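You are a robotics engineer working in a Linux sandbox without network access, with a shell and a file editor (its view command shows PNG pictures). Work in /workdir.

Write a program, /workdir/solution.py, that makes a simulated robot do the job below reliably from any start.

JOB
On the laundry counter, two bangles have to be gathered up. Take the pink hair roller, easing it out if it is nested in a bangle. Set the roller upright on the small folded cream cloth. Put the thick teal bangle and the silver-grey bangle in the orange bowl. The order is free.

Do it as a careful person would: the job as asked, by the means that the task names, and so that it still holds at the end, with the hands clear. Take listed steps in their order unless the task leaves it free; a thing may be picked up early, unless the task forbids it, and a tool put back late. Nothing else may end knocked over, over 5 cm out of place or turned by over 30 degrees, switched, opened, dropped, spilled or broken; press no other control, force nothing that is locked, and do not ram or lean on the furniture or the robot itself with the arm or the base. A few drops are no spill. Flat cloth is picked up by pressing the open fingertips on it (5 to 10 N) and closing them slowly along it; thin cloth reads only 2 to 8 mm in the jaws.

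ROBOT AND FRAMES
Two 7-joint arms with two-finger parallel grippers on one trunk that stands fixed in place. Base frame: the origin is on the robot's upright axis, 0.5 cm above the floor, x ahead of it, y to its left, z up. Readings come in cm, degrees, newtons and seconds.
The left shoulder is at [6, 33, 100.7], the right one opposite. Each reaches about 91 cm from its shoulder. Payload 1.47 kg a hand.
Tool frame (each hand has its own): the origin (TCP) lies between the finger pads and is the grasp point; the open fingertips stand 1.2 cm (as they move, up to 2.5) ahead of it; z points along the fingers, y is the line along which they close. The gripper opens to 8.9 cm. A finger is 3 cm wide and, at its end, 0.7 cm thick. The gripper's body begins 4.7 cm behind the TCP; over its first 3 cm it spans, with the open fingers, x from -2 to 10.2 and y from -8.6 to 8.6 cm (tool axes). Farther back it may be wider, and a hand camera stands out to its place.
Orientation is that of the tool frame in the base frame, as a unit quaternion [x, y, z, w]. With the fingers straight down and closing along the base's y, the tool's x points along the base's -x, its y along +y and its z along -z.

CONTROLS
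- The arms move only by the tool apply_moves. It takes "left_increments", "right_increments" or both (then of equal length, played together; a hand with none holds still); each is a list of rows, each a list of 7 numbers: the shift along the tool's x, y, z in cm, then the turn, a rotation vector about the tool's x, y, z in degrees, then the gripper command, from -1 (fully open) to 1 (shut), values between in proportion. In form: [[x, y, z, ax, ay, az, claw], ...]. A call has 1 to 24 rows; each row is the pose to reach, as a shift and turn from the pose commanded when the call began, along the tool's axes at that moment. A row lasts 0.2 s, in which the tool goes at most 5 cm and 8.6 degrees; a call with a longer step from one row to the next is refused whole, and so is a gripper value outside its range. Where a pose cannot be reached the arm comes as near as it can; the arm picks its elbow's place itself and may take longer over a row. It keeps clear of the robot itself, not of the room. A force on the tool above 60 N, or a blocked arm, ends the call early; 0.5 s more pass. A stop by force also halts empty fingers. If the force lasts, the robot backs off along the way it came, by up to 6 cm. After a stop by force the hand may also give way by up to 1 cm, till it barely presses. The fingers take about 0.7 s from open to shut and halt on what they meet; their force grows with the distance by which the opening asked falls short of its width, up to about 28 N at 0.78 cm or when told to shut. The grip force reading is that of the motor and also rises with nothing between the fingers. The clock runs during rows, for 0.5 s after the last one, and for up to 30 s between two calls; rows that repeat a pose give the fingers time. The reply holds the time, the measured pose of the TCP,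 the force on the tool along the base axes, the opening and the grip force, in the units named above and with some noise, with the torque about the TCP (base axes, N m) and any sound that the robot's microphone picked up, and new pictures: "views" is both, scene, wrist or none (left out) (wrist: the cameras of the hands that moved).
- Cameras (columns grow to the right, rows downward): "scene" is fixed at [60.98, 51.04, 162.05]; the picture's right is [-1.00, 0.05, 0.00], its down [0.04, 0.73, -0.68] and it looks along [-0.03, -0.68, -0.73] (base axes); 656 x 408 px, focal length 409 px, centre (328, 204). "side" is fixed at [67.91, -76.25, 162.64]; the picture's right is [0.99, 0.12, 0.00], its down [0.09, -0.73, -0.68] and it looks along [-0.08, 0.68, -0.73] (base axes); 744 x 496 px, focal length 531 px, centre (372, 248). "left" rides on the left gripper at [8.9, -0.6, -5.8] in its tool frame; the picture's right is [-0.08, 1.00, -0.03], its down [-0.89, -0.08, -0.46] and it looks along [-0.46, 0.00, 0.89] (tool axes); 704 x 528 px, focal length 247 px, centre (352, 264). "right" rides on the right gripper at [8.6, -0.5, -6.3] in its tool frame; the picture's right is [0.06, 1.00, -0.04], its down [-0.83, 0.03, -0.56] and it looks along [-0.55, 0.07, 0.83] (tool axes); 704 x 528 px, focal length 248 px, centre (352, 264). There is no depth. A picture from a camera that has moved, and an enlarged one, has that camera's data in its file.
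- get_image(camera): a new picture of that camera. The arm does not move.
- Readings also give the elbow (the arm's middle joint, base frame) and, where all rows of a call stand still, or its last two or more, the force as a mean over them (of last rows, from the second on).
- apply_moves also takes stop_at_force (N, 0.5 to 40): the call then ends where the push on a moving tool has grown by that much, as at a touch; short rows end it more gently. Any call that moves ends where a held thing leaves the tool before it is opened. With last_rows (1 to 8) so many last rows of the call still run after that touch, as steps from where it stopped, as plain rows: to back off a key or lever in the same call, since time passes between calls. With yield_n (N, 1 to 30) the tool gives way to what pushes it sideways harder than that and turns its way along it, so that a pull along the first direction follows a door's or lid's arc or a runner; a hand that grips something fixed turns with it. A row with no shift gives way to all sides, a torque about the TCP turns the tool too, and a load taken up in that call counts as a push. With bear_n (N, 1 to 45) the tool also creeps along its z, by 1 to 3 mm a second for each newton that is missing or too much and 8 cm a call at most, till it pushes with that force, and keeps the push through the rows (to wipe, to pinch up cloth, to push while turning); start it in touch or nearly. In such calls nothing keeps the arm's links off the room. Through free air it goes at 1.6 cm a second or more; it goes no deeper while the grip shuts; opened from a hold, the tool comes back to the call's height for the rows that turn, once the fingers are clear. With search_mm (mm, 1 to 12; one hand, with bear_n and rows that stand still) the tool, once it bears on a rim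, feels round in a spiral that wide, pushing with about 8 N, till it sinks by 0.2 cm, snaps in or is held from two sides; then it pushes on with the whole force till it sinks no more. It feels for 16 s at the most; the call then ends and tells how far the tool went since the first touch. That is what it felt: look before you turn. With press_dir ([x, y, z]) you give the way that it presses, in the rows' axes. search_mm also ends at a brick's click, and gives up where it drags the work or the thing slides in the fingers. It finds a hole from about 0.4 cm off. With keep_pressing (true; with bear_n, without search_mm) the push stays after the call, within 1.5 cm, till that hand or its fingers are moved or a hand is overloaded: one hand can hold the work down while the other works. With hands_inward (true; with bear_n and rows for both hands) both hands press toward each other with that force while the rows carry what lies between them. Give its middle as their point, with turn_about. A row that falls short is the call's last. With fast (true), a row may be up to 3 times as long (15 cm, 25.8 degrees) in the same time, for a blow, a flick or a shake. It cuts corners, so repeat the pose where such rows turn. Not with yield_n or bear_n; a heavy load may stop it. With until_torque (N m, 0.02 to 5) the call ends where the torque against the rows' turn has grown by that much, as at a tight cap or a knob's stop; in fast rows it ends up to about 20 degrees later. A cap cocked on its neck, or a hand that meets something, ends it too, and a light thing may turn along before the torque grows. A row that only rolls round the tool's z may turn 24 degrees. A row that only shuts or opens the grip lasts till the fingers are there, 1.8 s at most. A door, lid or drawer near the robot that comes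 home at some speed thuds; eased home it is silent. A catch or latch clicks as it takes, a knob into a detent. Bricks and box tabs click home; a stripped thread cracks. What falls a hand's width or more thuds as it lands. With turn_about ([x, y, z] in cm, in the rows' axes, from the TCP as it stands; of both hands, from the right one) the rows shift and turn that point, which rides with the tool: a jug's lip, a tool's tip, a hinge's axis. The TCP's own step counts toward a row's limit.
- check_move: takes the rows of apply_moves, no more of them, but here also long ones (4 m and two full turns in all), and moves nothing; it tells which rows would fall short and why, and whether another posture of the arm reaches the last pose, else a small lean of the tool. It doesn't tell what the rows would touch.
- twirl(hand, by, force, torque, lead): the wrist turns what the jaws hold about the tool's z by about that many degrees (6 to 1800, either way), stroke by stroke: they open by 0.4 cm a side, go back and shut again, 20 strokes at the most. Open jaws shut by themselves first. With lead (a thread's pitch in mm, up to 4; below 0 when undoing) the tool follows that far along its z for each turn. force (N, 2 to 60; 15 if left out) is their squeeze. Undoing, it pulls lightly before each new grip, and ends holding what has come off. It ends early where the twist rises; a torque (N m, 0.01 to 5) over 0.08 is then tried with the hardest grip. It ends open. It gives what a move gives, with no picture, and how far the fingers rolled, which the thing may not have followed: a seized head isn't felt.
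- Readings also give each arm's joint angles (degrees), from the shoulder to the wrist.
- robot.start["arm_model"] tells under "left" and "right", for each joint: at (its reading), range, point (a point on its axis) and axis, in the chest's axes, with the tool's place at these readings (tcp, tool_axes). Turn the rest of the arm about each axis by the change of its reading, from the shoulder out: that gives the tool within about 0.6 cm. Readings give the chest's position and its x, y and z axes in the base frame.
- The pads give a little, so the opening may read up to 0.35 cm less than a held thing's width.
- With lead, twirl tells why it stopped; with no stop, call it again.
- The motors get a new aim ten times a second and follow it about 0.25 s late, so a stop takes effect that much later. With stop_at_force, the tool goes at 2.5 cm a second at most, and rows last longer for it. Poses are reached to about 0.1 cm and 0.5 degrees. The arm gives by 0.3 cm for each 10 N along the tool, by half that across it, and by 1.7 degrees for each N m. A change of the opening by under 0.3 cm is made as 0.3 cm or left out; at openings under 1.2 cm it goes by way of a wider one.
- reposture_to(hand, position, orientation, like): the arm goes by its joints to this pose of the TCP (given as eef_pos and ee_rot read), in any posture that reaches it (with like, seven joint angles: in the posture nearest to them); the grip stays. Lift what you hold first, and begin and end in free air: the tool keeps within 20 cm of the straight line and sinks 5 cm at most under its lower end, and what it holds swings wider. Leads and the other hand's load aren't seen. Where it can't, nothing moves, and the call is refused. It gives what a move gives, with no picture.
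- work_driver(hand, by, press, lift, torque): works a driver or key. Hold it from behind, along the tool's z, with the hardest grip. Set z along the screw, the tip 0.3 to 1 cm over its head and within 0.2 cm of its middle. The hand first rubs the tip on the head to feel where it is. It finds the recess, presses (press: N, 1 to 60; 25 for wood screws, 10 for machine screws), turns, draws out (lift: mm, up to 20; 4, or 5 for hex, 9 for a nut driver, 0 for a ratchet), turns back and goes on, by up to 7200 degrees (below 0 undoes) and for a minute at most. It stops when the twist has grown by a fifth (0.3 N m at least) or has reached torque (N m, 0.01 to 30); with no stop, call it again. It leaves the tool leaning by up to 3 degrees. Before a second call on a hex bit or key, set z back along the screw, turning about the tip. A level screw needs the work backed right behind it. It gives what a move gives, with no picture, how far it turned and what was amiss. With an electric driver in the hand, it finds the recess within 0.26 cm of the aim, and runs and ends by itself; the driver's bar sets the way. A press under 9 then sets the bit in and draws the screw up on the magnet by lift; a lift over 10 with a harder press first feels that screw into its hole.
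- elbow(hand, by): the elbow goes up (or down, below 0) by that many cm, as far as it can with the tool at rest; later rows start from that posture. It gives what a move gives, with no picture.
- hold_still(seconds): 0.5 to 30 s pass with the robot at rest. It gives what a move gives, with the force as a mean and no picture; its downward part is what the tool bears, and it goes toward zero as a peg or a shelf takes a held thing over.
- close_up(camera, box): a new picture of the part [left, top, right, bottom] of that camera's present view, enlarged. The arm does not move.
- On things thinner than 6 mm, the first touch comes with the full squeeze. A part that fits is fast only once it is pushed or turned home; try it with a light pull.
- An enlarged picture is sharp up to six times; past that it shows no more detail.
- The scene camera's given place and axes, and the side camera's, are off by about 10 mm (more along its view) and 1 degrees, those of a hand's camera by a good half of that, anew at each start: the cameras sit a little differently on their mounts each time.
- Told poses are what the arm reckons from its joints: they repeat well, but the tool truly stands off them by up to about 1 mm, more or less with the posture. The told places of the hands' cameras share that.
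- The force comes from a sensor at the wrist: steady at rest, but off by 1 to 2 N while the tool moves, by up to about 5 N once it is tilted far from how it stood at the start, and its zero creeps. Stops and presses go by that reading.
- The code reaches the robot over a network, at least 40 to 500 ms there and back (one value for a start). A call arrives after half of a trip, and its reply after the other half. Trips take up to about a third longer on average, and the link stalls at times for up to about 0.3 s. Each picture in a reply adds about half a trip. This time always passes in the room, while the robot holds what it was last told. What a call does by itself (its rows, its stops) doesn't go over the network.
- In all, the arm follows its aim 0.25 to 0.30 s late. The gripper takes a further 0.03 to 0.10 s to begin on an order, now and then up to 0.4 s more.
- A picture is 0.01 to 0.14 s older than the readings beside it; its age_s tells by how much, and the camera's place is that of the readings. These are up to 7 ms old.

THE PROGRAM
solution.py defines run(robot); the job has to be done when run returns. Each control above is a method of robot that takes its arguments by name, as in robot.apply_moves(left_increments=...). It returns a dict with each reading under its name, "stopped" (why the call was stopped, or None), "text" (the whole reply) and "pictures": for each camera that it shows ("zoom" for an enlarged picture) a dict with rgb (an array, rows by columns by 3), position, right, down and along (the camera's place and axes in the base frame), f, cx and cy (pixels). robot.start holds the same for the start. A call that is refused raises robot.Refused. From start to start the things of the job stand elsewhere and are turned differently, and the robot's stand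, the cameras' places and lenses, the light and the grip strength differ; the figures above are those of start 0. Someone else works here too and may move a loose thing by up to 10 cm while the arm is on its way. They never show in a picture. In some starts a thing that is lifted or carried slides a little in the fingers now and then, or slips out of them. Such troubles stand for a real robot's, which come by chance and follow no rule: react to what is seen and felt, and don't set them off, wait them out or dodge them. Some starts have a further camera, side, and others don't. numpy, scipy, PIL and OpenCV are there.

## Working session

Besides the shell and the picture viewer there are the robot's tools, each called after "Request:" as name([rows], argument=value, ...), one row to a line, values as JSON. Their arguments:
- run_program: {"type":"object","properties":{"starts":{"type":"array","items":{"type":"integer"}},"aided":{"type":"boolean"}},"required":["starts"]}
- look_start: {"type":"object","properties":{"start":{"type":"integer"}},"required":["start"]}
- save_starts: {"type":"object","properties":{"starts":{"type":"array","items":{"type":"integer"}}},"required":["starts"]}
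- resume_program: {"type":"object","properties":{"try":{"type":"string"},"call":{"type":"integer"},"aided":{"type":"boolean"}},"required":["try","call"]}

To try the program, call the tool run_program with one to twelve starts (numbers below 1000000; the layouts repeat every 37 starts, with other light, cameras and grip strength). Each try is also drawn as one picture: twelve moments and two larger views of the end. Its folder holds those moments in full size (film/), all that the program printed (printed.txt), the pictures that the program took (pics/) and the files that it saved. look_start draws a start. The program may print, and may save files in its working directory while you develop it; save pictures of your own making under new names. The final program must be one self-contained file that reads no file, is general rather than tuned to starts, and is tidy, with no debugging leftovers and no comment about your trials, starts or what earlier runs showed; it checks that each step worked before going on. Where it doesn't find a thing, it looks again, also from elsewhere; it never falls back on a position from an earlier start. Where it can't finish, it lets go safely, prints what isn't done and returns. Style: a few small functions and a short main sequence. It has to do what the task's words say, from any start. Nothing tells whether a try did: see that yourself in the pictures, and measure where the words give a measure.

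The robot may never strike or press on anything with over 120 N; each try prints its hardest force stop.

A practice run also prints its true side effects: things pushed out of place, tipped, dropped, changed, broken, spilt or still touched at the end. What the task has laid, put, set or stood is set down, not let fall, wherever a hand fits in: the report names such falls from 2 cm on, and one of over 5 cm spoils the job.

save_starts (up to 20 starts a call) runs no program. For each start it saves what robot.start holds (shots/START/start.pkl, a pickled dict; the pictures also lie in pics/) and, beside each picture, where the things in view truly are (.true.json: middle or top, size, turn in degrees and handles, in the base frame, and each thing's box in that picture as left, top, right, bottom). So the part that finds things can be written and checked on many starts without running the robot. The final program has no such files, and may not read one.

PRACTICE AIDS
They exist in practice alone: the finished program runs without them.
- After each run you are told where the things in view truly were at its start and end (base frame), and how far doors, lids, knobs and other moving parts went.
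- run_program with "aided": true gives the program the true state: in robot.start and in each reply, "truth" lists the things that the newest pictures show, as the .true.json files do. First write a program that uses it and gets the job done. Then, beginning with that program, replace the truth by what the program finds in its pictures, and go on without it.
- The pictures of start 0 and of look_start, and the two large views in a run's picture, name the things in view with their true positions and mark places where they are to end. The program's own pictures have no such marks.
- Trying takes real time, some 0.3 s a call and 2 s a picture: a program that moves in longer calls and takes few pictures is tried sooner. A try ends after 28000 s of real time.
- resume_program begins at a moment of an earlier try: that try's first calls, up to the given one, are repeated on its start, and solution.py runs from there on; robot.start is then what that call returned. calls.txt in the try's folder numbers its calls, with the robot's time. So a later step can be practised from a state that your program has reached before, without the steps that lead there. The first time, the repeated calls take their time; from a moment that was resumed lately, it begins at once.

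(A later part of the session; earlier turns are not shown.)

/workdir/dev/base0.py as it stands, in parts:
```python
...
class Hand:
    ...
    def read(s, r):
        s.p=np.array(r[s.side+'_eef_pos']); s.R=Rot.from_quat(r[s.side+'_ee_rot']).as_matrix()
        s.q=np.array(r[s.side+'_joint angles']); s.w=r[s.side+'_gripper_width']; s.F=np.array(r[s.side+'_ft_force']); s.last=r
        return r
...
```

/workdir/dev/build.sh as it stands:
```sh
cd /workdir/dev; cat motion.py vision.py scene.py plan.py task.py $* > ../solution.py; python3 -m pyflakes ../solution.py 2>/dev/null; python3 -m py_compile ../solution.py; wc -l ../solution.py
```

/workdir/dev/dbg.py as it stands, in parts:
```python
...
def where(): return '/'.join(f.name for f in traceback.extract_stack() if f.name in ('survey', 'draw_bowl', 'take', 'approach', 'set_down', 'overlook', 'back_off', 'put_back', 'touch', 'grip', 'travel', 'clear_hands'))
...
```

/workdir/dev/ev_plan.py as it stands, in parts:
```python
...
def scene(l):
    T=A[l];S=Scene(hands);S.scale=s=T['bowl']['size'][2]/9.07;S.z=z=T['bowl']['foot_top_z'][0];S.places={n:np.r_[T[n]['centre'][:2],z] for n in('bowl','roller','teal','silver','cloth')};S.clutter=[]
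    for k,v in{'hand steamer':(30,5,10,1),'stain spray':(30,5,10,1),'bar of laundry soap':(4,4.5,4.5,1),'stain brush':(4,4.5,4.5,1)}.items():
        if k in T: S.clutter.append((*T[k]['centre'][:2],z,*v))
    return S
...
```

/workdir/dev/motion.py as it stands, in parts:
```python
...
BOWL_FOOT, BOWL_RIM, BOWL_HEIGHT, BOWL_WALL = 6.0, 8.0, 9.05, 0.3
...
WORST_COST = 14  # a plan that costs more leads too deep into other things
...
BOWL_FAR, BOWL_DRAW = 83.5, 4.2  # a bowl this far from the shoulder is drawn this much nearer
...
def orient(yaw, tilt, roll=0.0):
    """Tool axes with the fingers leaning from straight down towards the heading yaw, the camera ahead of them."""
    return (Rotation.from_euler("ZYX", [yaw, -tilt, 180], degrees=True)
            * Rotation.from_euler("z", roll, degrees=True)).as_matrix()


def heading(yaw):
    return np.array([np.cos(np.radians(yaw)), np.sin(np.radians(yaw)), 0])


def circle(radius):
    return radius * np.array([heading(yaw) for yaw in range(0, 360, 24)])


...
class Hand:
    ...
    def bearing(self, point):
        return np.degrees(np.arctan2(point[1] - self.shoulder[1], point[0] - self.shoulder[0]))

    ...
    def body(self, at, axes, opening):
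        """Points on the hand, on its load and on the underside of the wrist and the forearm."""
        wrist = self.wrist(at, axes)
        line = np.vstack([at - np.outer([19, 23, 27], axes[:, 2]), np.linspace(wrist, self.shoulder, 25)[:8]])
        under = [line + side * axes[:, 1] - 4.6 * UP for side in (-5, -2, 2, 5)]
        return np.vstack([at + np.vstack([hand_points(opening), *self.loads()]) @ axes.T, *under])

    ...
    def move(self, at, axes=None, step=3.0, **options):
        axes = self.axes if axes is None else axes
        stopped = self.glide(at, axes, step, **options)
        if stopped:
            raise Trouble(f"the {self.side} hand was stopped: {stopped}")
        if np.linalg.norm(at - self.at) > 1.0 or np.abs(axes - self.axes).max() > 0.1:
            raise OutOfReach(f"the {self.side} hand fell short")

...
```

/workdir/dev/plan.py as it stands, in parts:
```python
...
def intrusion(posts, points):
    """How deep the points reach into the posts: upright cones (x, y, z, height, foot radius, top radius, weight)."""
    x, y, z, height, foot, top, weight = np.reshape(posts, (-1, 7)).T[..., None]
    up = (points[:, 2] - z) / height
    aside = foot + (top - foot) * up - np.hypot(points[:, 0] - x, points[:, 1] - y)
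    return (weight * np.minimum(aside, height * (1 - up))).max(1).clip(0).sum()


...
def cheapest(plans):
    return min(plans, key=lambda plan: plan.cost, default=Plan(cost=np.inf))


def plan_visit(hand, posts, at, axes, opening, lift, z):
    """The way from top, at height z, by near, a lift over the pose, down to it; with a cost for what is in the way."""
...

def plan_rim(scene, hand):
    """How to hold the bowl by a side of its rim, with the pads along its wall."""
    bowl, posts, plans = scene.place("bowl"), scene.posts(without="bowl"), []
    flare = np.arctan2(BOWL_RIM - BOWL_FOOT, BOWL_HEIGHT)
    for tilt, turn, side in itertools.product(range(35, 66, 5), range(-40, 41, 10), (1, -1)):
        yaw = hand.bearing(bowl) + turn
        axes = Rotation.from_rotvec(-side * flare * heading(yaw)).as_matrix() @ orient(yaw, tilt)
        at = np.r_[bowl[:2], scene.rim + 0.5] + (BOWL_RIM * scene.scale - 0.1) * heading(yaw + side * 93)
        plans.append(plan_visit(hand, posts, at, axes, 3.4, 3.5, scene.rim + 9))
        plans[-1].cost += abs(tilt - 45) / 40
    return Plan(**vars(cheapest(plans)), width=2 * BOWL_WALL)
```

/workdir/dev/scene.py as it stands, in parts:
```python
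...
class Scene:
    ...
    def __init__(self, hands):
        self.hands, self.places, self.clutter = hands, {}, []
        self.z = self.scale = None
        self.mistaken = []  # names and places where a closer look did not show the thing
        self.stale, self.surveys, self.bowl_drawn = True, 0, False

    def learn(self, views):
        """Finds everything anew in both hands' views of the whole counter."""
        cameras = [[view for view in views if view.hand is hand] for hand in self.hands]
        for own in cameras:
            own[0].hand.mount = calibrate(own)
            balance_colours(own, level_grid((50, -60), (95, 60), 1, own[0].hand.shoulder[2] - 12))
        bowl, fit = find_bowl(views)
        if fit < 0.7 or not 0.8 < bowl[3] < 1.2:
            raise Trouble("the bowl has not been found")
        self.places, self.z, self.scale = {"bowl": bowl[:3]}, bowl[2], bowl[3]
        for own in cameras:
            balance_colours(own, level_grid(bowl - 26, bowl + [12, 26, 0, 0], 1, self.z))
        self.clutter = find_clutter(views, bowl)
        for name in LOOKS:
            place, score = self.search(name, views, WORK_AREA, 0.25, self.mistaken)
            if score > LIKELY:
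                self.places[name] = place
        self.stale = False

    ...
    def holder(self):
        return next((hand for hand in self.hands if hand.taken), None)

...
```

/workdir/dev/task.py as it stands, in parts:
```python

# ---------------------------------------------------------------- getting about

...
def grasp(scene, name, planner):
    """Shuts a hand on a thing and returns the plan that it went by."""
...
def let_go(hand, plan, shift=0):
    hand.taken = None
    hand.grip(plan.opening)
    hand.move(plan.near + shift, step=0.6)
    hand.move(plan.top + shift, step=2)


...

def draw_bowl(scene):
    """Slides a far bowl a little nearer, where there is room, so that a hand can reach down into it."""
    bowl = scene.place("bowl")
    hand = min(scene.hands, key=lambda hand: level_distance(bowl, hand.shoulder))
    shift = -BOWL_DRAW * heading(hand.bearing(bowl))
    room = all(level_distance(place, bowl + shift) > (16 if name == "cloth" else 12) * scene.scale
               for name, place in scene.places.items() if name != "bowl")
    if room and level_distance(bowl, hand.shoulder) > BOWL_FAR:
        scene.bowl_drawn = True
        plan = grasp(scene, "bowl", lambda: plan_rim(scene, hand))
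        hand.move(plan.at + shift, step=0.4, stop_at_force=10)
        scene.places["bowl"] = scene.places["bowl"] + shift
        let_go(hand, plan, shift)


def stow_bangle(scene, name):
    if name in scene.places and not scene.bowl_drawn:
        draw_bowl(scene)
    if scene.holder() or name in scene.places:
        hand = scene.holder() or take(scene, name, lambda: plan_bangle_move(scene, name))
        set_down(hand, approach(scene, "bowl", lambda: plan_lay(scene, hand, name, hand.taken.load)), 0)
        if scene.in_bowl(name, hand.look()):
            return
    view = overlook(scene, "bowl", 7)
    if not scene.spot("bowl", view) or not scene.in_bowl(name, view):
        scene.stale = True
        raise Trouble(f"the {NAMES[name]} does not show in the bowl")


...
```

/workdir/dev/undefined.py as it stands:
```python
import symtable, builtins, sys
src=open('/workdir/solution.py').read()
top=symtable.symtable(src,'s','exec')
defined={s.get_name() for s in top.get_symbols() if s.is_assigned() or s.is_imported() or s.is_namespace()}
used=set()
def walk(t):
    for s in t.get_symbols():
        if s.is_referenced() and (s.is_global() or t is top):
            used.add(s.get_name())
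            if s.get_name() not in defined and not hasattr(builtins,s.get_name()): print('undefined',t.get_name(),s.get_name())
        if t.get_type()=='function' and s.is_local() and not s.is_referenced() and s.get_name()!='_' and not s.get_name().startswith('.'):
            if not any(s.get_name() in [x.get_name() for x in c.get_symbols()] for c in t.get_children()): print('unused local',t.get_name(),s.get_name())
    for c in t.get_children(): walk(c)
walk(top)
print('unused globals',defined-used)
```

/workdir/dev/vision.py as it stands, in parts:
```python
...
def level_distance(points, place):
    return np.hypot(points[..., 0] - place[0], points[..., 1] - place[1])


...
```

Request:
run_program(starts=[3743,3759,3771,3740,3753,3758,3763,3736], aided=true)

```text
start 3743: the program ran to its end; ended at 241 s after 96 calls; force stops 0; side effects: none; picture: runs/017_start3743/film.png
truly, at the start (base frame, cm): hair roller middle [68.7, -12.6, 85.0], turned -92.0 degrees; polishing cloth middle [65.4, 10.0, 82.7], turned -20.0 degrees; bangle middle [68.7, -12.6, 82.8], turned -92.0 degrees; drip bowl middle [91.1, -14.3, 86.4], turned 13.0 degrees; bangle middle [62.6, -35.0, 82.7], turned -13.0 degrees
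truly, at the end (base frame, cm): hair roller middle [65.5, 10.0, 86.1], turned -77.0 degrees; polishing cloth middle [65.4, 10.0, 82.8], turned -20.0 degrees; bangle middle [88.0, -14.2, 83.2], turned -79.0 degrees; drip bowl middle [87.0, -15.0, 86.4], turned 14.0 degrees; bangle middle [87.7, -14.3, 84.3], turned 10.0 degrees
truly, parts that move: hand steamer steam switch slides from 0 (shut) to 13 (open) mm: 0 at the start, 0 to 0 on the way, 0 at the end; stain spray trigger turns from 0 (shut) to 20 (open) degrees: -0 at the start, -0 to -0 on the way, -0 at the end
The hair roller is upright on the cloth.
The teal bangle is in the bowl.
The silver bangle is in the bowl.

start 3759: the program ran to its end; ended at 244 s after 96 calls; force stops 0; side effects: none; picture: runs/017_start3759/film.png
truly, at the start (base frame, cm): hair roller middle [67.2, 19.8, 86.6], turned -105.0 degrees; polishing cloth middle [87.0, 21.8, 84.3], turned -1.0 degrees; bangle middle [67.2, 19.8, 84.4], turned -105.0 degrees; drip bowl middle [90.1, -6.3, 88.1], turned 170.0 degrees; bangle middle [68.2, -34.3, 84.2], turned -40.0 degrees
truly, at the end (base frame, cm): hair roller middle [86.9, 21.7, 87.8], turned -101.0 degrees; polishing cloth middle [87.0, 21.8, 84.3], turned -1.0 degrees; bangle middle [87.4, -7.8, 84.8], turned -110.0 degrees; drip bowl middle [86.4, -7.7, 88.1], turned 168.0 degrees; bangle middle [86.6, -7.1, 85.9], turned 0.0 degrees
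The hair roller is upright on the cloth.
The teal bangle is in the bowl.
The silver bangle is in the bowl.

start 3771: the program ran to its end; ended at 217 s after 91 calls; force stops 0; side effects: none; picture: runs/017_start3771/film.png
truly, at the start (base frame, cm): hair roller middle [80.3, -30.8, 96.1], turned -102.0 degrees; polishing cloth middle [65.9, 8.6, 93.6], turned 59.0 degrees; bangle middle [79.9, -30.9, 93.7], turned -96.0 degrees; drip bowl middle [90.2, -15.4, 97.7], turned 145.0 degrees; bangle middle [46.3, -33.2, 93.4], turned 92.0 degrees
truly, at the end (base frame, cm): hair roller middle [65.5, 8.3, 97.3], turned -66.0 degrees; polishing cloth middle [65.9, 8.6, 93.6], turned 59.0 degrees; bangle middle [87.5, -14.2, 94.1], turned -52.0 degrees; drip bowl middle [86.2, -16.1, 97.7], turned 146.0 degrees; bangle middle [88.3, -14.3, 95.3], turned 121.0 degrees; sponge middle [53.4, -74.1, 94.6]
truly, parts that move: tumble dryer program dial turns from 0 (shut) to 315 (open) degrees: -0 at the start, -0 to -0 on the way, -0 at the end; tumble dryer water tank slides from 0 (shut) to 210 (open) mm: 0 at the start, 0 to 0 on the way, 0 at the end; tumble dryer power button slides from 0 (shut) to 2 (open) mm: -0 at the start, -0 to -0 on the way, -0 at the end; washing machine soap drawer slides from 0 (shut) to 210 (open) mm: 0 at the start, 0 to 0 on the way, 0 at the end; hand steamer steam switch slides from 0 (shut) to 15 (open) mm: 0 at the start, 0 to 0 on the way, 0 at the end; stain spray trigger turns from 0 (shut) to 20 (open) degrees: -0 at the start, -0 to -0 on the way, -0 at the end
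The hair roller is upright on the cloth.
The teal bangle is in the bowl.
The silver bangle is in the bowl.

start 3740: the program ran to its end; ended at 193 s after 85 calls; force stops 0; side effects: none; picture: runs/017_start3740/film.png
truly, at the start (base frame, cm): hair roller middle [41.1, 44.2, 97.0], turned -101.0 degrees; polishing cloth middle [18.9, 63.6, 94.4], turned -78.0 degrees; bangle middle [41.3, 44.1, 94.5], turned -110.0 degrees; drip bowl middle [55.8, 59.8, 98.6], turned 40.0 degrees; bangle middle [68.1, 26.7, 94.3], turned -14.0 degrees
truly, at the end (base frame, cm): hair roller middle [18.9, 63.5, 98.2], turned -51.0 degrees; polishing cloth middle [18.9, 63.6, 94.4], turned -78.0 degrees; bangle middle [56.2, 61.6, 94.9], turned -109.0 degrees; drip bowl middle [55.8, 59.8, 98.6], turned 40.0 degrees; bangle middle [56.5, 62.2, 96.2], turned 18.0 degrees; tumble dryer water tank middle [23.9, 64.4, 81.9], slid to 0.0 (shut 0.0, open 21.3); flannel middle [6.9, 93.6, 94.1], its own corners [[5.5, 113.9, 94.1], [-12.8, 93.1, 94.1], [7.9, 74.3, 94.1], [26.3, 95.1, 94.1]], 100% lying open
truly, parts that move: tumble dryer water tank slides from 0 (shut) to 213 (open) mm: 0 at the start, 0 to 0 on the way, 0 at the end; tumble dryer program dial turns from 0 (shut) to 315 (open) degrees: -0 at the start, -0 to -0 on the way, -0 at the end; hand steamer steam switch slides from 0 (shut) to 15 (open) mm: 0 at the start, 0 to 0 on the way, 0 at the end; tumble dryer power button slides from 0 (shut) to 2 (open) mm: -0 at the start, -0 to -0 on the way, -0 at the end; tumble dryer start button slides from 0 (shut) to 2 (open) mm: -0 at the start, -0 to -0 on the way, -0 at the end; washing machine soap drawer slides from 0 (shut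) to 213 (open) mm: 0 at the start, 0 to 0 on the way, 0 at the end; washing machine program dial turns from 0 (shut) to 315 (open) degrees: -0 at the start, -0 to -0 on the way, -0 at the end; stain spray trigger turns from 0 (shut) to 20 (open) degrees: -0 at the start, -0 to -0 on the way, -0 at the end
The hair roller is upright on the cloth.
The teal bangle is in the bowl.
The silver bangle is in the bowl.

start 3753: the program ran to its end; ended at 253 s after 101 calls; force stops 0; side effects: drip bowl was pushed out of place; picture: runs/017_start3753/film.png
truly, at the start (base frame, cm): hair roller middle [89.1, 15.1, 83.5], turned -151.0 degrees; polishing cloth middle [75.3, 26.1, 81.3], turned 96.0 degrees; bangle middle [89.1, 15.1, 81.4], turned -151.0 degrees; drip bowl middle [82.4, 5.0, 84.9], turned 107.0 degrees; bangle middle [71.4, -21.2, 81.2], turned 171.0 degrees
truly, at the end (base frame, cm): hair roller middle [74.9, 26.0, 84.6], turned -135.0 degrees; polishing cloth middle [75.3, 26.1, 81.3], turned 96.0 degrees; bangle middle [86.9, 6.7, 81.8], turned -171.0 degrees; drip bowl middle [87.5, 4.9, 84.9], turned 106.0 degrees; bangle middle [89.3, 3.6, 82.3], turned -148.0 degrees
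truly, parts that move: laundry chest duster drawer slides from 0 (shut) to 365 (open) mm: 64.6 at the start, 64.6 to 64.6 on the way, 64.6 at the end; stain spray trigger turns from 0 (shut) to 20 (open) degrees: -0 at the start, -0 to -0 on the way, -0 at the end
Trouble: the hair roller or the bowl does not show where it was
The hair roller is upright on the cloth.
The teal bangle is in the bowl.
The silver bangle is in the bowl.

start 3758: the program ran to its end; ended at 238 s after 85 calls; force stops 0; side effects: none; picture: runs/017_start3758/film.png
truly, at the start (base frame, cm): hair roller middle [73.4, -14.0, 84.0], turned -172.0 degrees; polishing cloth middle [56.5, 28.9, 81.8], turned -112.0 degrees; bangle middle [73.4, -14.0, 81.9], turned -172.0 degrees; drip bowl middle [76.9, 4.2, 85.4], turned 155.0 degrees; bangle middle [57.4, 3.1, 81.7], turned 106.0 degrees; laundry capsule middle [64.7, -63.0, 82.1], turned 173.0 degrees; laundry capsule middle [69.4, -67.8, 82.1], turned -119.0 degrees; laundry capsule middle [67.1, -75.3, 82.1], turned 175.0 degrees; sponge middle [73.6, -53.7, 82.7]; laundry capsule middle [75.7, -73.5, 82.1], turned -165.0 degrees; tumble dryer program dial middle [51.7, 8.6, 71.6], turned to -0.0 degrees (shut 0.0, open 315.0); stain brush middle [70.5, -40.7, 82.8], turned -27.0 degrees; washing machine program dial middle [59.6, -50.2, 71.6], turned to -0.0 degrees (shut 0.0, open 315.0)
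truly, at the end (base frame, cm): hair roller middle [56.2, 28.8, 85.1], turned -138.0 degrees; polishing cloth middle [56.5, 28.9, 81.8], turned -112.0 degrees; bangle middle [77.2, 5.4, 82.2], turned -152.0 degrees; drip bowl middle [76.9, 4.2, 85.4], turned 155.0 degrees; bangle middle [75.9, 4.9, 83.3], turned 158.0 degrees
truly, parts that move: tumble dryer program dial turns from 0 (shut) to 315 (open) degrees: -0 at the start, -0 to -0 on the way, -0 at the end; washing machine program dial turns from 0 (shut) to 315 (open) degrees: -0 at the start, -0 to -0 on the way, -0 at the end; stain spray trigger turns from 0 (shut) to 20 (open) degrees: -0 at the start, -0 to -0 on the way, -0 at the end
The hair roller is upright on the cloth.
The teal bangle is in the bowl.
The silver bangle is in the bowl.

start 3763: the program ran to its end; ended at 214 s after 83 calls; force stops 0; side effects: none; picture: runs/017_start3763/film.png
truly, at the start (base frame, cm): hair roller middle [63.2, 14.8, 87.3], turned -143.0 degrees; polishing cloth middle [89.2, 10.5, 85.0], turned -10.0 degrees; bangle middle [63.2, 14.8, 85.1], turned -143.0 degrees; drip bowl middle [80.2, -19.5, 88.8], turned -106.0 degrees; bangle middle [65.0, -11.6, 84.9], turned 34.0 degrees
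truly, at the end (base frame, cm): hair roller middle [88.7, 10.5, 88.4], turned -141.0 degrees; polishing cloth middle [89.2, 10.5, 85.0], turned -10.0 degrees; bangle middle [80.8, -18.3, 85.5], turned -149.0 degrees; drip bowl middle [80.2, -19.5, 88.8], turned -106.0 degrees; bangle middle [79.8, -18.8, 86.6], turned 53.0 degrees
truly, parts that move: hand steamer steam switch slides from 0 (shut) to 13 (open) mm: 0 at the start, 0 to 0 on the way, 0 at the end
The hair roller is upright on the cloth.
The teal bangle is in the bowl.
The silver bangle is in the bowl.

start 3736: the program ran to its end; ended at 252 s after 86 calls; force stops 0; side effects: none; picture: runs/017_start3736/film.png
truly, at the start (base frame, cm): hair roller middle [56.1, -4.2, 88.1], turned 64.0 degrees; polishing cloth middle [63.7, 20.2, 85.7], turned -58.0 degrees; bangle middle [56.1, -4.2, 85.8], turned 64.0 degrees; drip bowl middle [80.6, -4.8, 89.5], turned -153.0 degrees; bangle middle [66.2, -11.2, 85.7], turned -91.0 degrees
truly, at the end (base frame, cm): hair roller middle [63.5, 20.1, 89.2], turned 88.0 degrees; polishing cloth middle [63.7, 20.2, 85.7], turned -58.0 degrees; bangle middle [81.2, -3.2, 86.2], turned 64.0 degrees; drip bowl middle [80.6, -4.8, 89.5], turned -153.0 degrees; bangle middle [80.6, -3.6, 87.4], turned -71.0 degrees
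truly, parts that move: hand steamer steam switch slides from 0 (shut) to 13 (open) mm: 0 at the start, 0 to 0 on the way, 0 at the end
The hair roller is upright on the cloth.
The teal bangle is in the bowl.
The silver bangle is in the bowl.
```

```bash
cd /workdir/runs/017_start3753 && grep -v "survey" trace.txt | cut -c1-230 | head -90
```

```text
    l t 0.0  [ 32.96  21.12 113.54] w 8.87 F [0.0, 0.0, 0.0] q [  63  -38  -24  119  -15   97 -138]  
    r t 0.0  [ 37.02 -12.82 113.18] w 8.87 F [0.0, 0.0, 0.0] q [  57  -21  -19  109   -6   90 -140]  
  learn 13.9s [(94, 77, 30), (98, -44, 30), (99, -7, 30), (70, -58, 4), (76, -45, 4), (76, -74, 4), (85, -32, 4), (94, 53, 4), (95, 72, 4), (99, 88, 4), (101, -7, 4)] [array([-0.2 , -0.59,  0.44, -0.39, -0.25, -1.02]), array([ 0.2
    r t 64.0 take/approach/travel [ 21.42 -65.79 122.47] w 8.87 F [0.1, 0.2, 0.1] q [-49 -24 -11  99  -5  95   5]  
    l t 69.6 take/approach/travel [85.75 18.92 97.91] w 8.87 F [-0.4, -0.1, 0.0] q [ -3  50  14  60  37  39 -68]  
  search bowl 1 take/approach [82.3   5.08 80.73] score 1 err [-0.1   0.08]
  search roller 1 take/approach [88.92 15.12 80.73] score 1.03 err [-0.18  0.02]
  plan roller left cost 1.2 tilt 50 turn -35 roll -0 [88.61 15.46 85.76]
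    l t 73.6 take/grip [85.72 18.8  97.92] w 4.81 F [-0.1, 0.1, 0.2] q [ -3  50  14  60  37  39 -68]  
    l t 78.7 take [88.6  15.43 88.5 ] w 4.81 F [0.1, -0.2, 0.1] q [  1  67  14  44  35  36 -67]  
      moved bowl [82.4  5.  84.9] -> [91.4  3.7 84.9] tilt 0 in tool [-4.8 11.9 14.4] -> [ 4.1  6.  10.3]
  search bowl 1 take [91.27  3.72 80.73] score 1 err [-0.13  0.02]
  search roller 1 take [88.93 15.09 80.73] score 0.92 err [-0.17 -0.01]
  TROUBLE the hair roller or the bowl does not show where it was
    l t 81.8 back_off [88.62 15.47 91.  ] w 4.81 F [-0.2, 0.1, 0.0] q [  2  66  13  44  34  38 -65]  
    l t 83.6 back_off [86.42 17.89 98.01] w 4.81 F [-0.1, -0.1, 0.2] q [ -2  53  14  56  35  40 -65]  
    l t 86.6 take/approach/travel [85.83 16.24 98.07] w 4.81 F [-0.1, -0.3, 0.0] q [ 15  52  -9  51  20  43 -21]  
  search bowl 1 take/approach [91.3   3.71 80.73] score 1 err [-0.1   0.01]
  search roller 1 take/approach [88.97 15.11 80.73] score 1.09 err [-0.13  0.01]
  plan roller left cost 0.6 tilt 35 turn -10 roll -0 [88.65 15.24 85.76]
    l t 89.5 take/grip [85.84 16.29 98.08] w 4.81 F [-0.3, -0.1, 0.3] q [ 15  52  -9  51  20  43 -21]  
    l t 94.5 take [88.6  15.33 88.61] w 4.81 F [-0.3, 0.1, 0.2] q [ 13  69  -8  36  19  41 -20]  
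  search bowl 1 take [91.3   3.62 80.73] score 1 err [-0.1  -0.08]
  search roller 1 take [88.93 15.08 80.73] score 0.87 err [-0.17 -0.02]
    l t 97.9 take [88.69 15.18 85.79] w 4.81 F [-0.2, 0.1, -0.2] q [ 13  72  -7  37  19  38 -20]  
    l t 100.4 take/grip [88.67 15.18 85.75] w 2.92 F [-0.2, 0.1, 0.3] q [ 14  72  -7  37  19  38 -20]  
    l t 102.5 take [88.71 15.26 88.58] w 2.92 F [-0.5, 0.1, -0.2] q [ 13  70  -7  35  19  42 -20]  
    l t 105.6 approach/travel [74.42 25.97 89.63] w 2.92 F [-0.2, -0.2, -0.4] q [ 20  29 -14 105  23  12 -17]  
  search bowl 1 approach [91.27  3.65 80.73] score 1 err [-0.13 -0.05]
  search cloth 1 approach [75.08 25.99 80.73] score 0.65 err [-0.22 -0.11]
  plan cloth left cost -0.0 tilt 35 turn -0 roll -0 [74.49 26.02 86.86]
    l t 108.3 set_down [74.56 26.09 89.65] w 2.92 F [-0.2, -0.2, -0.3] q [ 20  30 -14 105  23  12 -17]  
    l t 113.6 set_down/touch [74.5  26.   86.87] w 2.92 F [-0.3, 0.2, 0.4] q [ 18  32 -11 105  24   8 -18] stopped in row 22 (left hand): the force on the tool changed by as much as was asked; the commanded pose now lies on the ro
    l t 116.1 set_down/grip [74.47 26.01 86.83] w 4.81 F [-0.4, 0.0, 0.0] q [ 18  32 -11 106  24   8 -19]  
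    l t 118.0 set_down [74.47 26.02 89.75] w 4.81 F [-0.4, -0.3, -0.1] q [ 20  29 -14 105  22  12 -17]  
    l t 119.8 set_down [71.82 26.27 97.94] w 4.81 F [-0.4, 0.1, -0.2] q [ 25  18 -20 108  15  20 -10]  
    l t 121.7 overlook/travel [ 65.19  26.99 100.12] w 4.81 F [-0.1, 0.1, 0.0] q [ 31   2 -25 131   3   2  -2]  
  search cloth 1  [74.84 26.08 80.73] score 0.76 err [-0.46 -0.02]
  search roller 1  [74.71 25.95 81.83] score 0.82 err [-0.19 -0.05]
    l t 126.9 take/approach/travel [85.35 18.01 95.16] w 4.81 F [-0.4, -0.1, 0.2] q [ 22  48 -16  69  15  25  -3]  
  search bowl 1 take/approach [91.29  3.69 80.73] score 1 err [-0.11 -0.01]
  search teal 1 take/approach [88.91 15.12 80.73] score 1.04 err [-0.19  0.02]
  plan teal left cost 6.7 tilt 40 turn 4 roll -0 [88.7  17.82 83.6 ]
    l t 129.9 take/grip [85.33 18.   95.18] w 3.28 F [-0.4, 0.0, 0.2] q [ 22  48 -16  69  15  25  -3]  
    l t 134.8 take [88.81 17.83 86.08] w 3.28 F [-0.5, -0.4, 0.1] q [ 18  64 -13  54  15  23  -2]  
  search bowl 1 take [91.33  3.54 80.73] score 1 err [-0.07 -0.16]
  search teal 1 take [88.89 15.06 80.73] score 1.03 err [-0.21 -0.04]
    l t 141.4 take/touch [88.7  17.8  83.49] w 3.28 F [-0.4, -0.1, 1.1] q [ 18  67 -13  54  15  21  -2] stopped in row 21 (left hand): the force on the tool changed by as much as was asked; the commanded pose now lies on the row's
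    l t 144.0 take/grip [88.75 17.73 83.68] w 1.37 F [-0.7, 0.0, 3.0] q [ 18  66 -13  54  15  20  -2]  
    l t 145.9 take [88.68 17.83 85.93] w 1.31 F [-0.5, -0.3, -0.1] q [ 18  64 -13  55  15  22  -2]  
    l t 149.8 approach/travel [80.76 19.31 95.02] w 1.31 F [-0.1, 0.0, -0.1] q [ 23  37 -15  87  14  17  -4]  
    l t 152.7 approach/travel [78.03  8.76 95.4 ] w 1.31 F [-0.4, -0.4, 0.3] q [ 51  42 -38  92   4   7  16]  
    l t 154.7 approach/travel [85.89  5.89 95.35] w 1.31 F [-0.3, -0.2, 0.0] q [ 38  59 -32  59   6  20  16]  
  search bowl 1 approach [91.27  3.62 80.73] score 1 err [-0.13 -0.08]
  plan bowl left cost 6.7 tilt 50 turn 19 roll 12 [88.93  6.01 88.75]
    l t 159.2 set_down [87.47  5.84 91.79] w 1.31 F [-0.4, 0.0, 0.0] q [ 35  66 -31  51   6  21  17]  
    l t 164.7 set_down/touch [88.88  5.95 88.74] w 1.31 F [-0.4, 0.0, 0.2] q [ 31  74 -30  40   6  23  18]  
    l t 166.8 set_down/grip [88.96  5.99 88.79] w 2.56 F [-0.5, 0.1, 0.3] q [ 31  74 -30  39   6  24  18]  
      moved teal [89.3  3.7 86.2] -> [90.7  5.5 81.8] tilt 0 in tool [-1.2  2.6  1.9] -> [-4.   1.4  5.8]
    l t 168.8 set_down [87.47  5.96 91.67] w 2.56 F [-0.5, 0.1, 0.4] q [ 35  66 -30  52   6  21  17]  
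    l t 170.1 set_down [85.87  5.88 95.39] w 2.56 F [-0.4, -0.2, 0.2] q [ 38  59 -31  59   5  20  16]  
  in_bowl teal True
    l t 173.3 draw_bowl/approach/travel [83.95  0.48 98.07] w 2.56 F [-0.2, 0.2, -0.2] q [ 14  55  13  54   7  27 -42]  
  search bowl 1 draw_bowl/approach [91.22  3.63 80.73] score 1 err [-0.18 -0.07]
  plan bowl left cost 0.3 tilt 46 turn -14 roll 17 [85.49 -0.85 89.57]
    l t 175.8 draw_bowl/grip [83.93  0.45 98.06] w 3.4 F [-0.3, -0.2, 0.4] q [ 14  55  13  54   7  27 -42]  
    l t 178.8 draw_bowl [85.44 -0.92 93.13] w 3.4 F [-0.2, -0.3, 0.5] q [ 17  65  12  44   6  27 -41]  
  search bowl 1 draw_bowl [91.23  3.6  80.73] score 1 err [-0.17 -0.1 ]
  search bowl 1 draw_bowl [91.23  3.6  80.73] score 1 err [-0.17 -0.1 ]
    l t 182.5 draw_bowl [85.47 -0.78 89.54] w 3.4 F [-0.1, -0.2, 0.4] q [ 16  67  13  45   6  24 -43]  
    l t 185.5 draw_bowl/grip [85.51 -0.8  89.59] w 0.49 F [-0.5, -0.2, 2.1] q [ 16  68  13  45   7  24 -43]  
    l t 188.6 draw_bowl [81.49  0.51 89.58] w 0.49 F [1.2, -0.7, 3.0] q [ 13  54  14  70  12  12 -48]  
    l t 191.7 draw_bowl/grip [81.51  0.62 89.53] w 3.4 F [-0.2, -0.2, 0.4] q [ 13  54  14  70  12  13 -48]  
    l t 193.7 draw_bowl [81.5   0.5  93.04] w 3.4 F [-0.3, -0.2, 0.3] q [ 14  51  13  69  12  16 -46]  
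    l t 195.3 draw_bowl [79.84  1.79 98.04] w 3.4 F [0.0, -0.3, 0.4] q [ 12  43  14  75  12  19 -45]  
    l t 201.6 take/approach/travel [ 67.04 -20.57  95.03] w 3.4 F [-0.1, -0.1, 0.3] q [ 41  48   0  67   6  26 -10]  
  search silver 1 take/approach [ 71.28 -21.22  80.73] score 0.94 err [-0.12 -0.02]
  plan silver left cost 4.0 tilt 40 turn -4 roll -0 [ 69.07 -22.7   83.62]
    l t 204.4 take/grip [ 67.05 -20.54  95.01] w 2.92 F [-0.2, 0.0, 0.1] q [ 41  48   0  67   6  26 -10]  
    l t 209.4 take [ 69.14 -22.66  86.14] w 2.92 F [0.0, 0.1, 0.0] q [ 41  64   1  54   6  23 -10]  
  search silver 1 take [ 71.3  -21.34  80.73] score 0.89 err [-0.1  -0.14]
    l t 215.4 take/touch [ 69.15 -22.69  83.47] w 2.92 F [0.0, -0.2, 1.0] q [ 41  66   1  53   6  21 -10] stopped in row 21 (left hand): the force on the tool changed by as much as was asked; the commanded pose now lies on the row
    l t 218.3 take/grip [ 69.14 -22.69  83.48] w 1.04 F [-0.1, -0.1, 0.7] q [ 41  66   1  53   6  21 -10]  
    l t 220.3 take [ 69.04 -22.67  86.07] w 1.04 F [-0.1, -0.1, 0.0] q [41 63  1 54  6 23 -9]  
    l t 223.9 approach/travel [ 68.94 -22.7   95.09] w 1.04 F [-0.2, 0.0, -0.2] q [41 57  0 50  5 33 -8]  
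    l t 228.4 approach/travel [84.52  3.85 96.03] w 1.04 F [0.0, -0.2, 0.1] q [ 28  52 -12  64  15  18  18]  
  search bowl 1 approach [87.34  4.83 80.73] score 1 err [-0.06 -0.07]
  plan bowl left cost 3.8 tilt 47 turn 1 roll -24 [88.1   2.45 87.25]
    l t 232.9 set_down [86.82  2.82 90.16] w 1.04 F [0.1, -0.2, 0.1] q [ 26  65 -11  50  15  18  19]  
    l t 238.2 set_down/touch [88.16  2.46 87.3 ] w 1.04 F [-0.1, -0.1, 0.0] q [ 25  75 -12  37  14  22  21]  
```

View /workdir/runs/017_start3753/film.png

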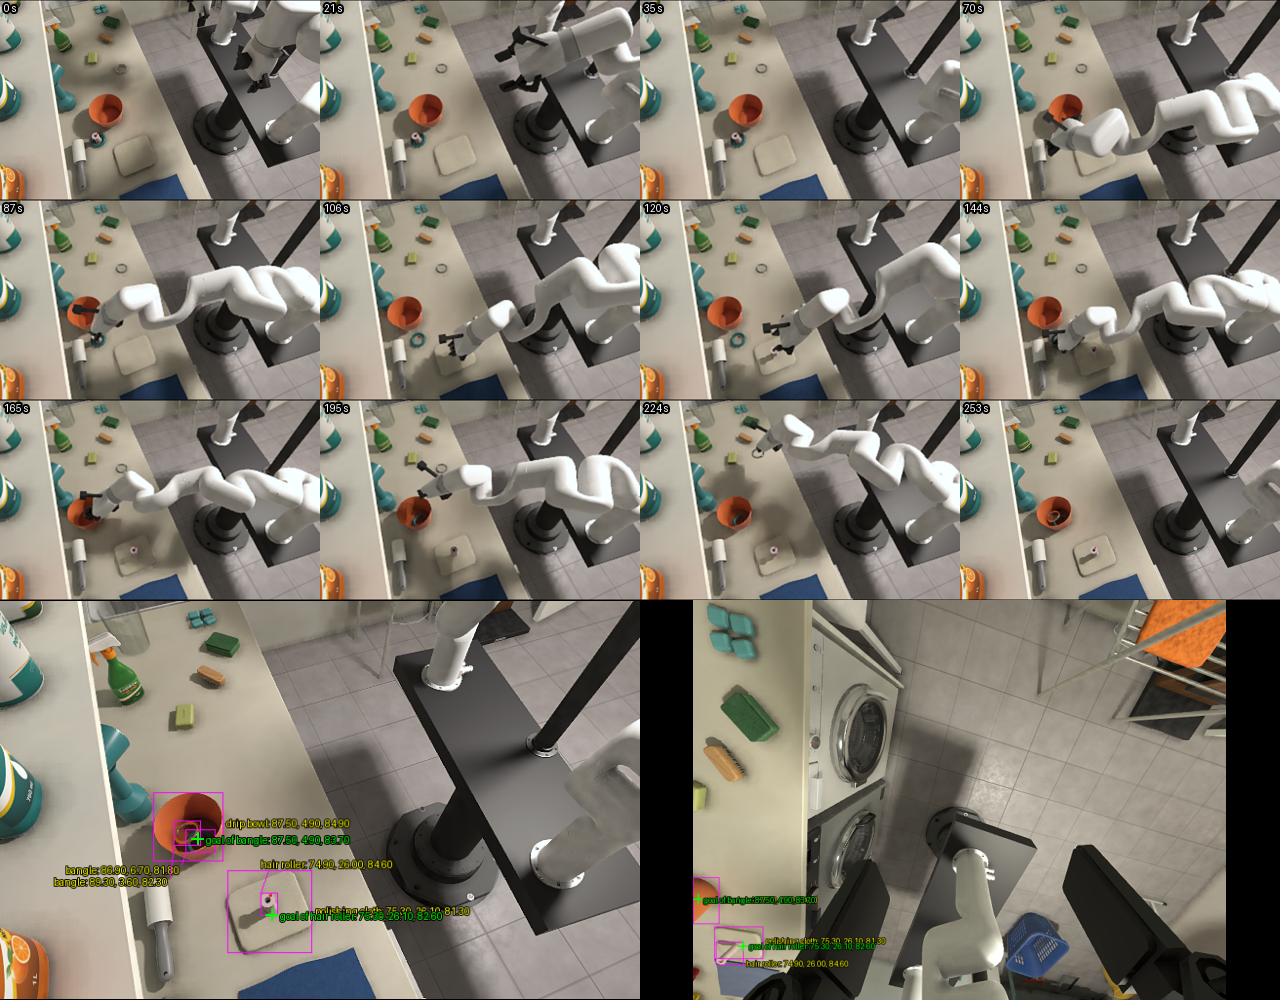

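```bash
cd /workdir; grep -H "moved bowl" runs/*/trace.txt | awk '{print}' | cut -c1-130 | head -60; ls runs/017_start3753
```

```text
runs/006_start16/trace.txt:      moved bowl [82.4  5.  84.9] -> [82.9  5.3 85.6] tilt 7 in tool [-7.8  9.7 -0.6] -> [-7.1  9.9 -2.
runs/007_start53/trace.txt:      moved bowl [82.4  5.  84.9] -> [82.1  4.6 85.3] tilt 3 in tool [-9.4  8.3 -1. ] -> [-8.1  8.7 -4.
runs/009_start1999/trace.txt:      moved bowl [ 81.5 -22.5 100.4] -> [ 82.9 -16.6 100.4] tilt 0 in tool [ 5.9 11.1 18.9] -> [12.3 
runs/010_start2014/trace.txt:      moved bowl [82.4  5.  84.9] -> [76.7 11.3 84.9] tilt 0 in tool [-5.  11.8 14.3] -> [-5.9 11.9 -
runs/013_start2041/trace.txt:      moved bowl [ 91.1 -14.3  86.4] -> [ 91.4 -13.9  86.5] tilt 1 in tool [-4.2  6.1  4.4] -> [-3.8 
runs/013_start2047/trace.txt:      moved bowl [86.  -8.3 86.6] -> [86.5 -8.4 86.6] tilt 1 in tool [-4.3 -6.2  4.2] -> [-3.9 -6.1  
runs/013_start2057/trace.txt:      moved bowl [90.1 -6.3 88.1] -> [90.4 -5.8 88.1] tilt 0 in tool [-4.3  6.3  4.4] -> [-3.9  6.2  
runs/013_start2058/trace.txt:      moved bowl [87.5  4.1 89.5] -> [88.3  4.3 89.6] tilt 1 in tool [-4.6  6.3  4.6] -> [-3.9  6.2  
runs/013_start2069/trace.txt:      moved bowl [ 90.2 -15.4  97.7] -> [ 90.7 -14.8  97.8] tilt 1 in tool [-4.7  6.8  4.7] -> [-4.1 
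runs/014_start3701/trace.txt:      moved bowl [ 81.5 -22.5 100.4] -> [ 78.9 -28.5 100.4] tilt 0 in tool [ 5.9 11.1 19. ] -> [ 6.5 
runs/014_start3706/trace.txt:      moved bowl [ 91.1 -14.3  86.4] -> [ 91.9 -13.5  86.5] tilt 1 in tool [-4.5  6.   4. ] -> [-3.7 
runs/015_start3721/trace.txt:      moved bowl [76.9  4.2 85.4] -> [74.5 -0.3 85.4] tilt 0 in tool [-8.  31.4 13.4] -> [  0.  -10.3
runs/015_start3722/trace.txt:      moved bowl [90.1 -6.3 88.1] -> [90.3 -6.6 88.2] tilt 1 in tool [-4.1 -6.3  4.6] -> [-3.9 -6.2  
runs/015_start3723/trace.txt:      moved bowl [83.4  5.3 89.5] -> [83.8  5.5 89.5] tilt 0 in tool [-0.9 -1.4  3. ] -> [ 0.2 -1.3  
runs/017_start3753/trace.txt:      moved bowl [82.4  5.  84.9] -> [91.4  3.7 84.9] tilt 0 in tool [-4.8 11.9 14.4] -> [ 4.1  6.  1
calls.txt
film
film.png
log.json
pics
printed.txt
solution.py
trace.txt
```

```bash
cd /workdir/dev && cat falls.py; python3 falls.py '0*' | tail -130 | cut -c1-150
```

```text
import sys,glob,re,numpy as np
for d in sorted(sum([glob.glob('/workdir/runs/'+p) for p in sys.argv[1:]],[])):
    T=open(d+'/trace.txt').read().split('\n');o=[];w=''
    for l in T:
        if re.match(r'    \w t',l): w=l.split()[3]
        m=re.match(r'      moved (teal|silver|roller) \[(.*?)\] -> \[(.*?)\]',l)
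        if m and w=='set_down/grip': o.append('%s %.1f'%(m[1],float(m[2].split()[2])-float(m[3].split()[2])))
    print(d.split('start')[1],*o,end=' | ')Traceback (most recent call last):
  File "/workdir/dev/falls.py", line 3, in <module>
    T=open(d+'/trace.txt').read().split('\n');o=[];w=''
      ~~~~^^^^^^^^^^^^^^^^
FileNotFoundError: [Errno 2] No such file or directory: '/workdir/runs/003_start0/trace.txt'
```

```bash
cd /workdir/dev && cat ed.py && python3 - <<'E'
import re
def rep(f,a,b):
    s=open(f).read(); assert s.count(a)==1,(f,a,s.count(a)); open(f,'w').write(s.replace(a,b))
def span(f,a,b,new):
    s=open(f).read(); i=s.index(a); j=s.index(b,i); open(f,'w').write(s[:i]+new+s[j:])
span('plan.py','def plan_rim(','# ---------------------------------------------------------------- getting about' if 'getting about' in open('plan.py').read() else '    return Plan(**vars(cheapest(plans)), width=2 * BOWL_WALL)','''def bowl_shift(scene, hand):
    """The short slide that brings a far bowl nearer, to free room near its first place; zero if there is none."""
    bowl, goals = scene.place("bowl"), scene.bowl_home + np.vstack([circle(BOWL_DRAW * k / 4) for k in range(1, 5)])
    others = [(place, 16 if name == "cloth" else 12) for name, place in scene.places.items() if name != "bowl"]
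    distance = level_distance(bowl, hand.shoulder)
    gains = distance - level_distance(goals, hand.shoulder)
    for place, room in others + [(post, 11) for post in scene.clutter]:
        gains[level_distance(goals, place) < room * scene.scale] = 0
    best = np.where(gains > 2, gains - 3 * (level_distance(goals, bowl) - BOWL_DRAW).clip(0), -np.inf).argmax()
    return (goals[best] - bowl) * [1, 1, 0] * (distance > BOWL_FAR and gains[best] > 2)


def plan_draw(scene):
    """How to hold a far bowl by a side of its rim, with the pads along its wall, and slide it nearer."""
    bowl, posts, plans = scene.place("bowl"), scene.posts(without="bowl"), []
    hand = min(scene.hands, key=lambda hand: level_distance(bowl, hand.shoulder))
    shift, flare = bowl_shift(scene, hand), np.arctan2(BOWL_RIM - BOWL_FOOT, BOWL_HEIGHT)
    if not shift.any():
        return Plan(cost=np.inf)
    for tilt, turn, side in itertools.product(range(35, 66, 5), range(-40, 41, 10), (1, -1)):
        yaw = hand.bearing(bowl) + turn
        axes = Rotation.from_rotvec(-side * flare * heading(yaw)).as_matrix() @ orient(yaw, tilt)
        at = np.r_[bowl[:2], scene.rim + 0.5] + (BOWL_RIM * scene.scale - 0.1) * heading(yaw + side * 93)
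        plans.append(plan_visit(hand, posts, at, axes, 3.4, 3.5, scene.rim + 9))
        plans[-1].cost += abs(tilt - 45) / 40 + intrusion(posts, hand.body(at + shift, axes, 3.4))
''')
rep('plan.py','width=2 * BOWL_WALL)','width=2 * BOWL_WALL, shift=shift)')
span('task.py','def draw_bowl(','    if scene.holder() or name in scene.places:','''def draw_bowl(scene):
    """Slides a far bowl a little nearer, so that a hand can reach down into it."""
    scene.draws += 1
    plan = grasp(scene, "bowl", lambda: plan_draw(scene))
    plan.hand.move(plan.at + plan.shift, step=0.4, stop_at_force=10)
    scene.places["bowl"] = scene.places["bowl"] + plan.shift
    let_go(plan.hand, plan, plan.shift)


def stow_bangle(scene, name):
    if name in scene.places and scene.draws < 2 and plan_draw(scene).cost < WORST_COST:
        draw_bowl(scene)
''')
rep('scene.py','self.stale, self.surveys, self.bowl_drawn = True, 0, False','self.stale, self.surveys, self.draws = True, 0, 0')
rep('scene.py','self.z = self.scale = None','self.z = self.scale = self.bowl_home = None')
rep('scene.py','''bowl[:3]}, bowl[2], bowl[3]
''','''bowl[:3]}, bowl[2], bowl[3]
        if self.bowl_home is None:
            self.bowl_home = bowl[:3]
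''')
E
tail -32 plan.py; sh build.sh; python3 undefined.py | grep -v "unused local"; cat ev_plan.py
```

```text
def sub(f,*pairs):
    s=open('/workdir/dev/'+f).read()
    for a,b in pairs:
        assert s.count(a)==1,(f,a,s.count(a))
        s=s.replace(a,b)
    open('/workdir/dev/'+f,'w').write(s)
def between(f,a,b,new):
    s=open('/workdir/dev/'+f).read();i=s.index(a);j=s.index(b,i) if b else len(s)
    open('/workdir/dev/'+f,'w').write(s[:i]+new+s[j:])
    for plan in plans:
        if plan.cost < np.inf:
            plan.cost += plan_lay(scene, plan.hand, name, plan.load).cost
    return cheapest(plans)


def bowl_shift(scene, hand):
    """The short slide that brings a far bowl nearer, to free room near its first place; zero if there is none."""
    bowl, goals = scene.place("bowl"), scene.bowl_home + np.vstack([circle(BOWL_DRAW * k / 4) for k in range(1, 5)])
    others = [(place, 16 if name == "cloth" else 12) for name, place in scene.places.items() if name != "bowl"]
    distance = level_distance(bowl, hand.shoulder)
    gains = distance - level_distance(goals, hand.shoulder)
    for place, room in others + [(post, 11) for post in scene.clutter]:
        gains[level_distance(goals, place) < room * scene.scale] = 0
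    best = np.where(gains > 2, gains - 3 * (level_distance(goals, bowl) - BOWL_DRAW).clip(0), -np.inf).argmax()
    return (goals[best] - bowl) * [1, 1, 0] * (distance > BOWL_FAR and gains[best] > 2)


def plan_draw(scene):
    """How to hold a far bowl by a side of its rim, with the pads along its wall, and slide it nearer."""
    bowl, posts, plans = scene.place("bowl"), scene.posts(without="bowl"), []
    hand = min(scene.hands, key=lambda hand: level_distance(bowl, hand.shoulder))
    shift, flare = bowl_shift(scene, hand), np.arctan2(BOWL_RIM - BOWL_FOOT, BOWL_HEIGHT)
    if not shift.any():
        return Plan(cost=np.inf)
    for tilt, turn, side in itertools.product(range(35, 66, 5), range(-40, 41, 10), (1, -1)):
        yaw = hand.bearing(bowl) + turn
        axes = Rotation.from_rotvec(-side * flare * heading(yaw)).as_matrix() @ orient(yaw, tilt)
        at = np.r_[bowl[:2], scene.rim + 0.5] + (BOWL_RIM * scene.scale - 0.1) * heading(yaw + side * 93)
        plans.append(plan_visit(hand, posts, at, axes, 3.4, 3.5, scene.rim + 9))
        plans[-1].cost += abs(tilt - 45) / 40 + intrusion(posts, hand.body(at + shift, axes, 3.4))
    return Plan(**vars(cheapest(plans)), width=2 * BOWL_WALL, shift=shift)
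956 ../solution.py
unused globals {'run'}
from off import *
import common
robot=Plan(start=common.load(0));hands=[Hand(robot,'left'),Hand(robot,'right')]
A={l:T for l,s,T in pickle.load(open('layouts.pkl','rb')) if s<37}
for d in runs():
    T={}
    for e in json.load(open(d+'/log.json'))[::-1]: T.update(e['truth'])
    if 'bowl' in T: A[int(d.split('start')[1].split('_')[0])%37]=T
def info(p):
    if p.cost==np.inf: return 'NONE'
    h=p.hand;a=p.axes;tilt=np.degrees(np.arccos(-a[2,2]));yaw=np.degrees(np.arctan2(a[1,2],a[0,2]));roll=Rotation.from_matrix(orient(yaw,tilt).T@a).as_rotvec(degrees=True)[2]
    return f"{h.side[0]} c{p.cost:.1f} ({tilt:.0f},{yaw-h.bearing(p.at):.0f},{roll:.0f})"
def scene(l):
    T=A[l];S=Scene(hands);S.scale=s=T['bowl']['size'][2]/9.07;S.z=z=T['bowl']['foot_top_z'][0];S.places={n:np.r_[T[n]['centre'][:2],z] for n in('bowl','roller','teal','silver','cloth')};S.clutter=[]
    for k,v in{'hand steamer':(30,5,10,1),'stain spray':(30,5,10,1),'bar of laundry soap':(4,4.5,4.5,1),'stain brush':(4,4.5,4.5,1)}.items():
        if k in T: S.clutter.append((*T[k]['centre'][:2],z,*v))
    return S
def base(l):
    S=scene(l);s,z=S.scale,S.z
    t=time.time();p=plan_roller_move(S);o=f"{l} roller {info(p)}";S.places['roller']=S.cloth_top()
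    for n in BANGLES:
        p=plan_bangle_move(S,n);o+=f" | {n} {info(p)}"
        if p.cost<np.inf:
            q=plan_lay(S,p.hand,n,p.load);G=(q.at+p.load@q.axes.T)[:,2]-z-.3-BANGLES[n][1]*s;o+=f" lay {info(q)} {G.mean():.1f}/{G.min():.1f}"
    return o+f" {time.time()-t:.0f}s"
def fallen(l):
    rng=np.random.default_rng(l);o=str(l)
    for k in range(4):
        S=scene(l);P=S.places;P['roller']=P['roller']+rng.uniform(.2,.8)*(P['cloth']-P['roller']);S.roller_axis=heading(rng.uniform(0,180))
        o+=' | '+info(plan_roller_move(S))
    return o
def moved(l):
    rng=np.random.default_rng(l);o=str(l)
    for n in ('bowl','cloth','silver','teal'):
        o+=' '+n
        for k in range(4):
            for _ in range(200):
                S=scene(l);P=S.places;p=P[n]+rng.uniform(5,10)*heading(rng.uniform(0,360));r=dict(bowl=8,cloth=8,silver=4,teal=4)
                if all(level_distance(p,P[m])>r[m]+r[n]+1 for m in r if m!=n) and all(level_distance(p,c)>r[n]+5 for c in S.clutter):break
            P[n]=p
            if n=='teal': P['roller']=p
            c=[plan_roller_move(S).cost] if n in('cloth','teal') else []
            P['roller']=S.cloth_top()
            c+=[plan_bangle_move(S,m).cost for m in BANGLES if n in(m,'bowl')]
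            o+=' %.0f'%max(c)
    return o
if __name__=='__main__':
    for o in pmap(globals()[sys.argv[1]],[int(a) for a in sys.argv[2:]] or range(37)): print(o)
```

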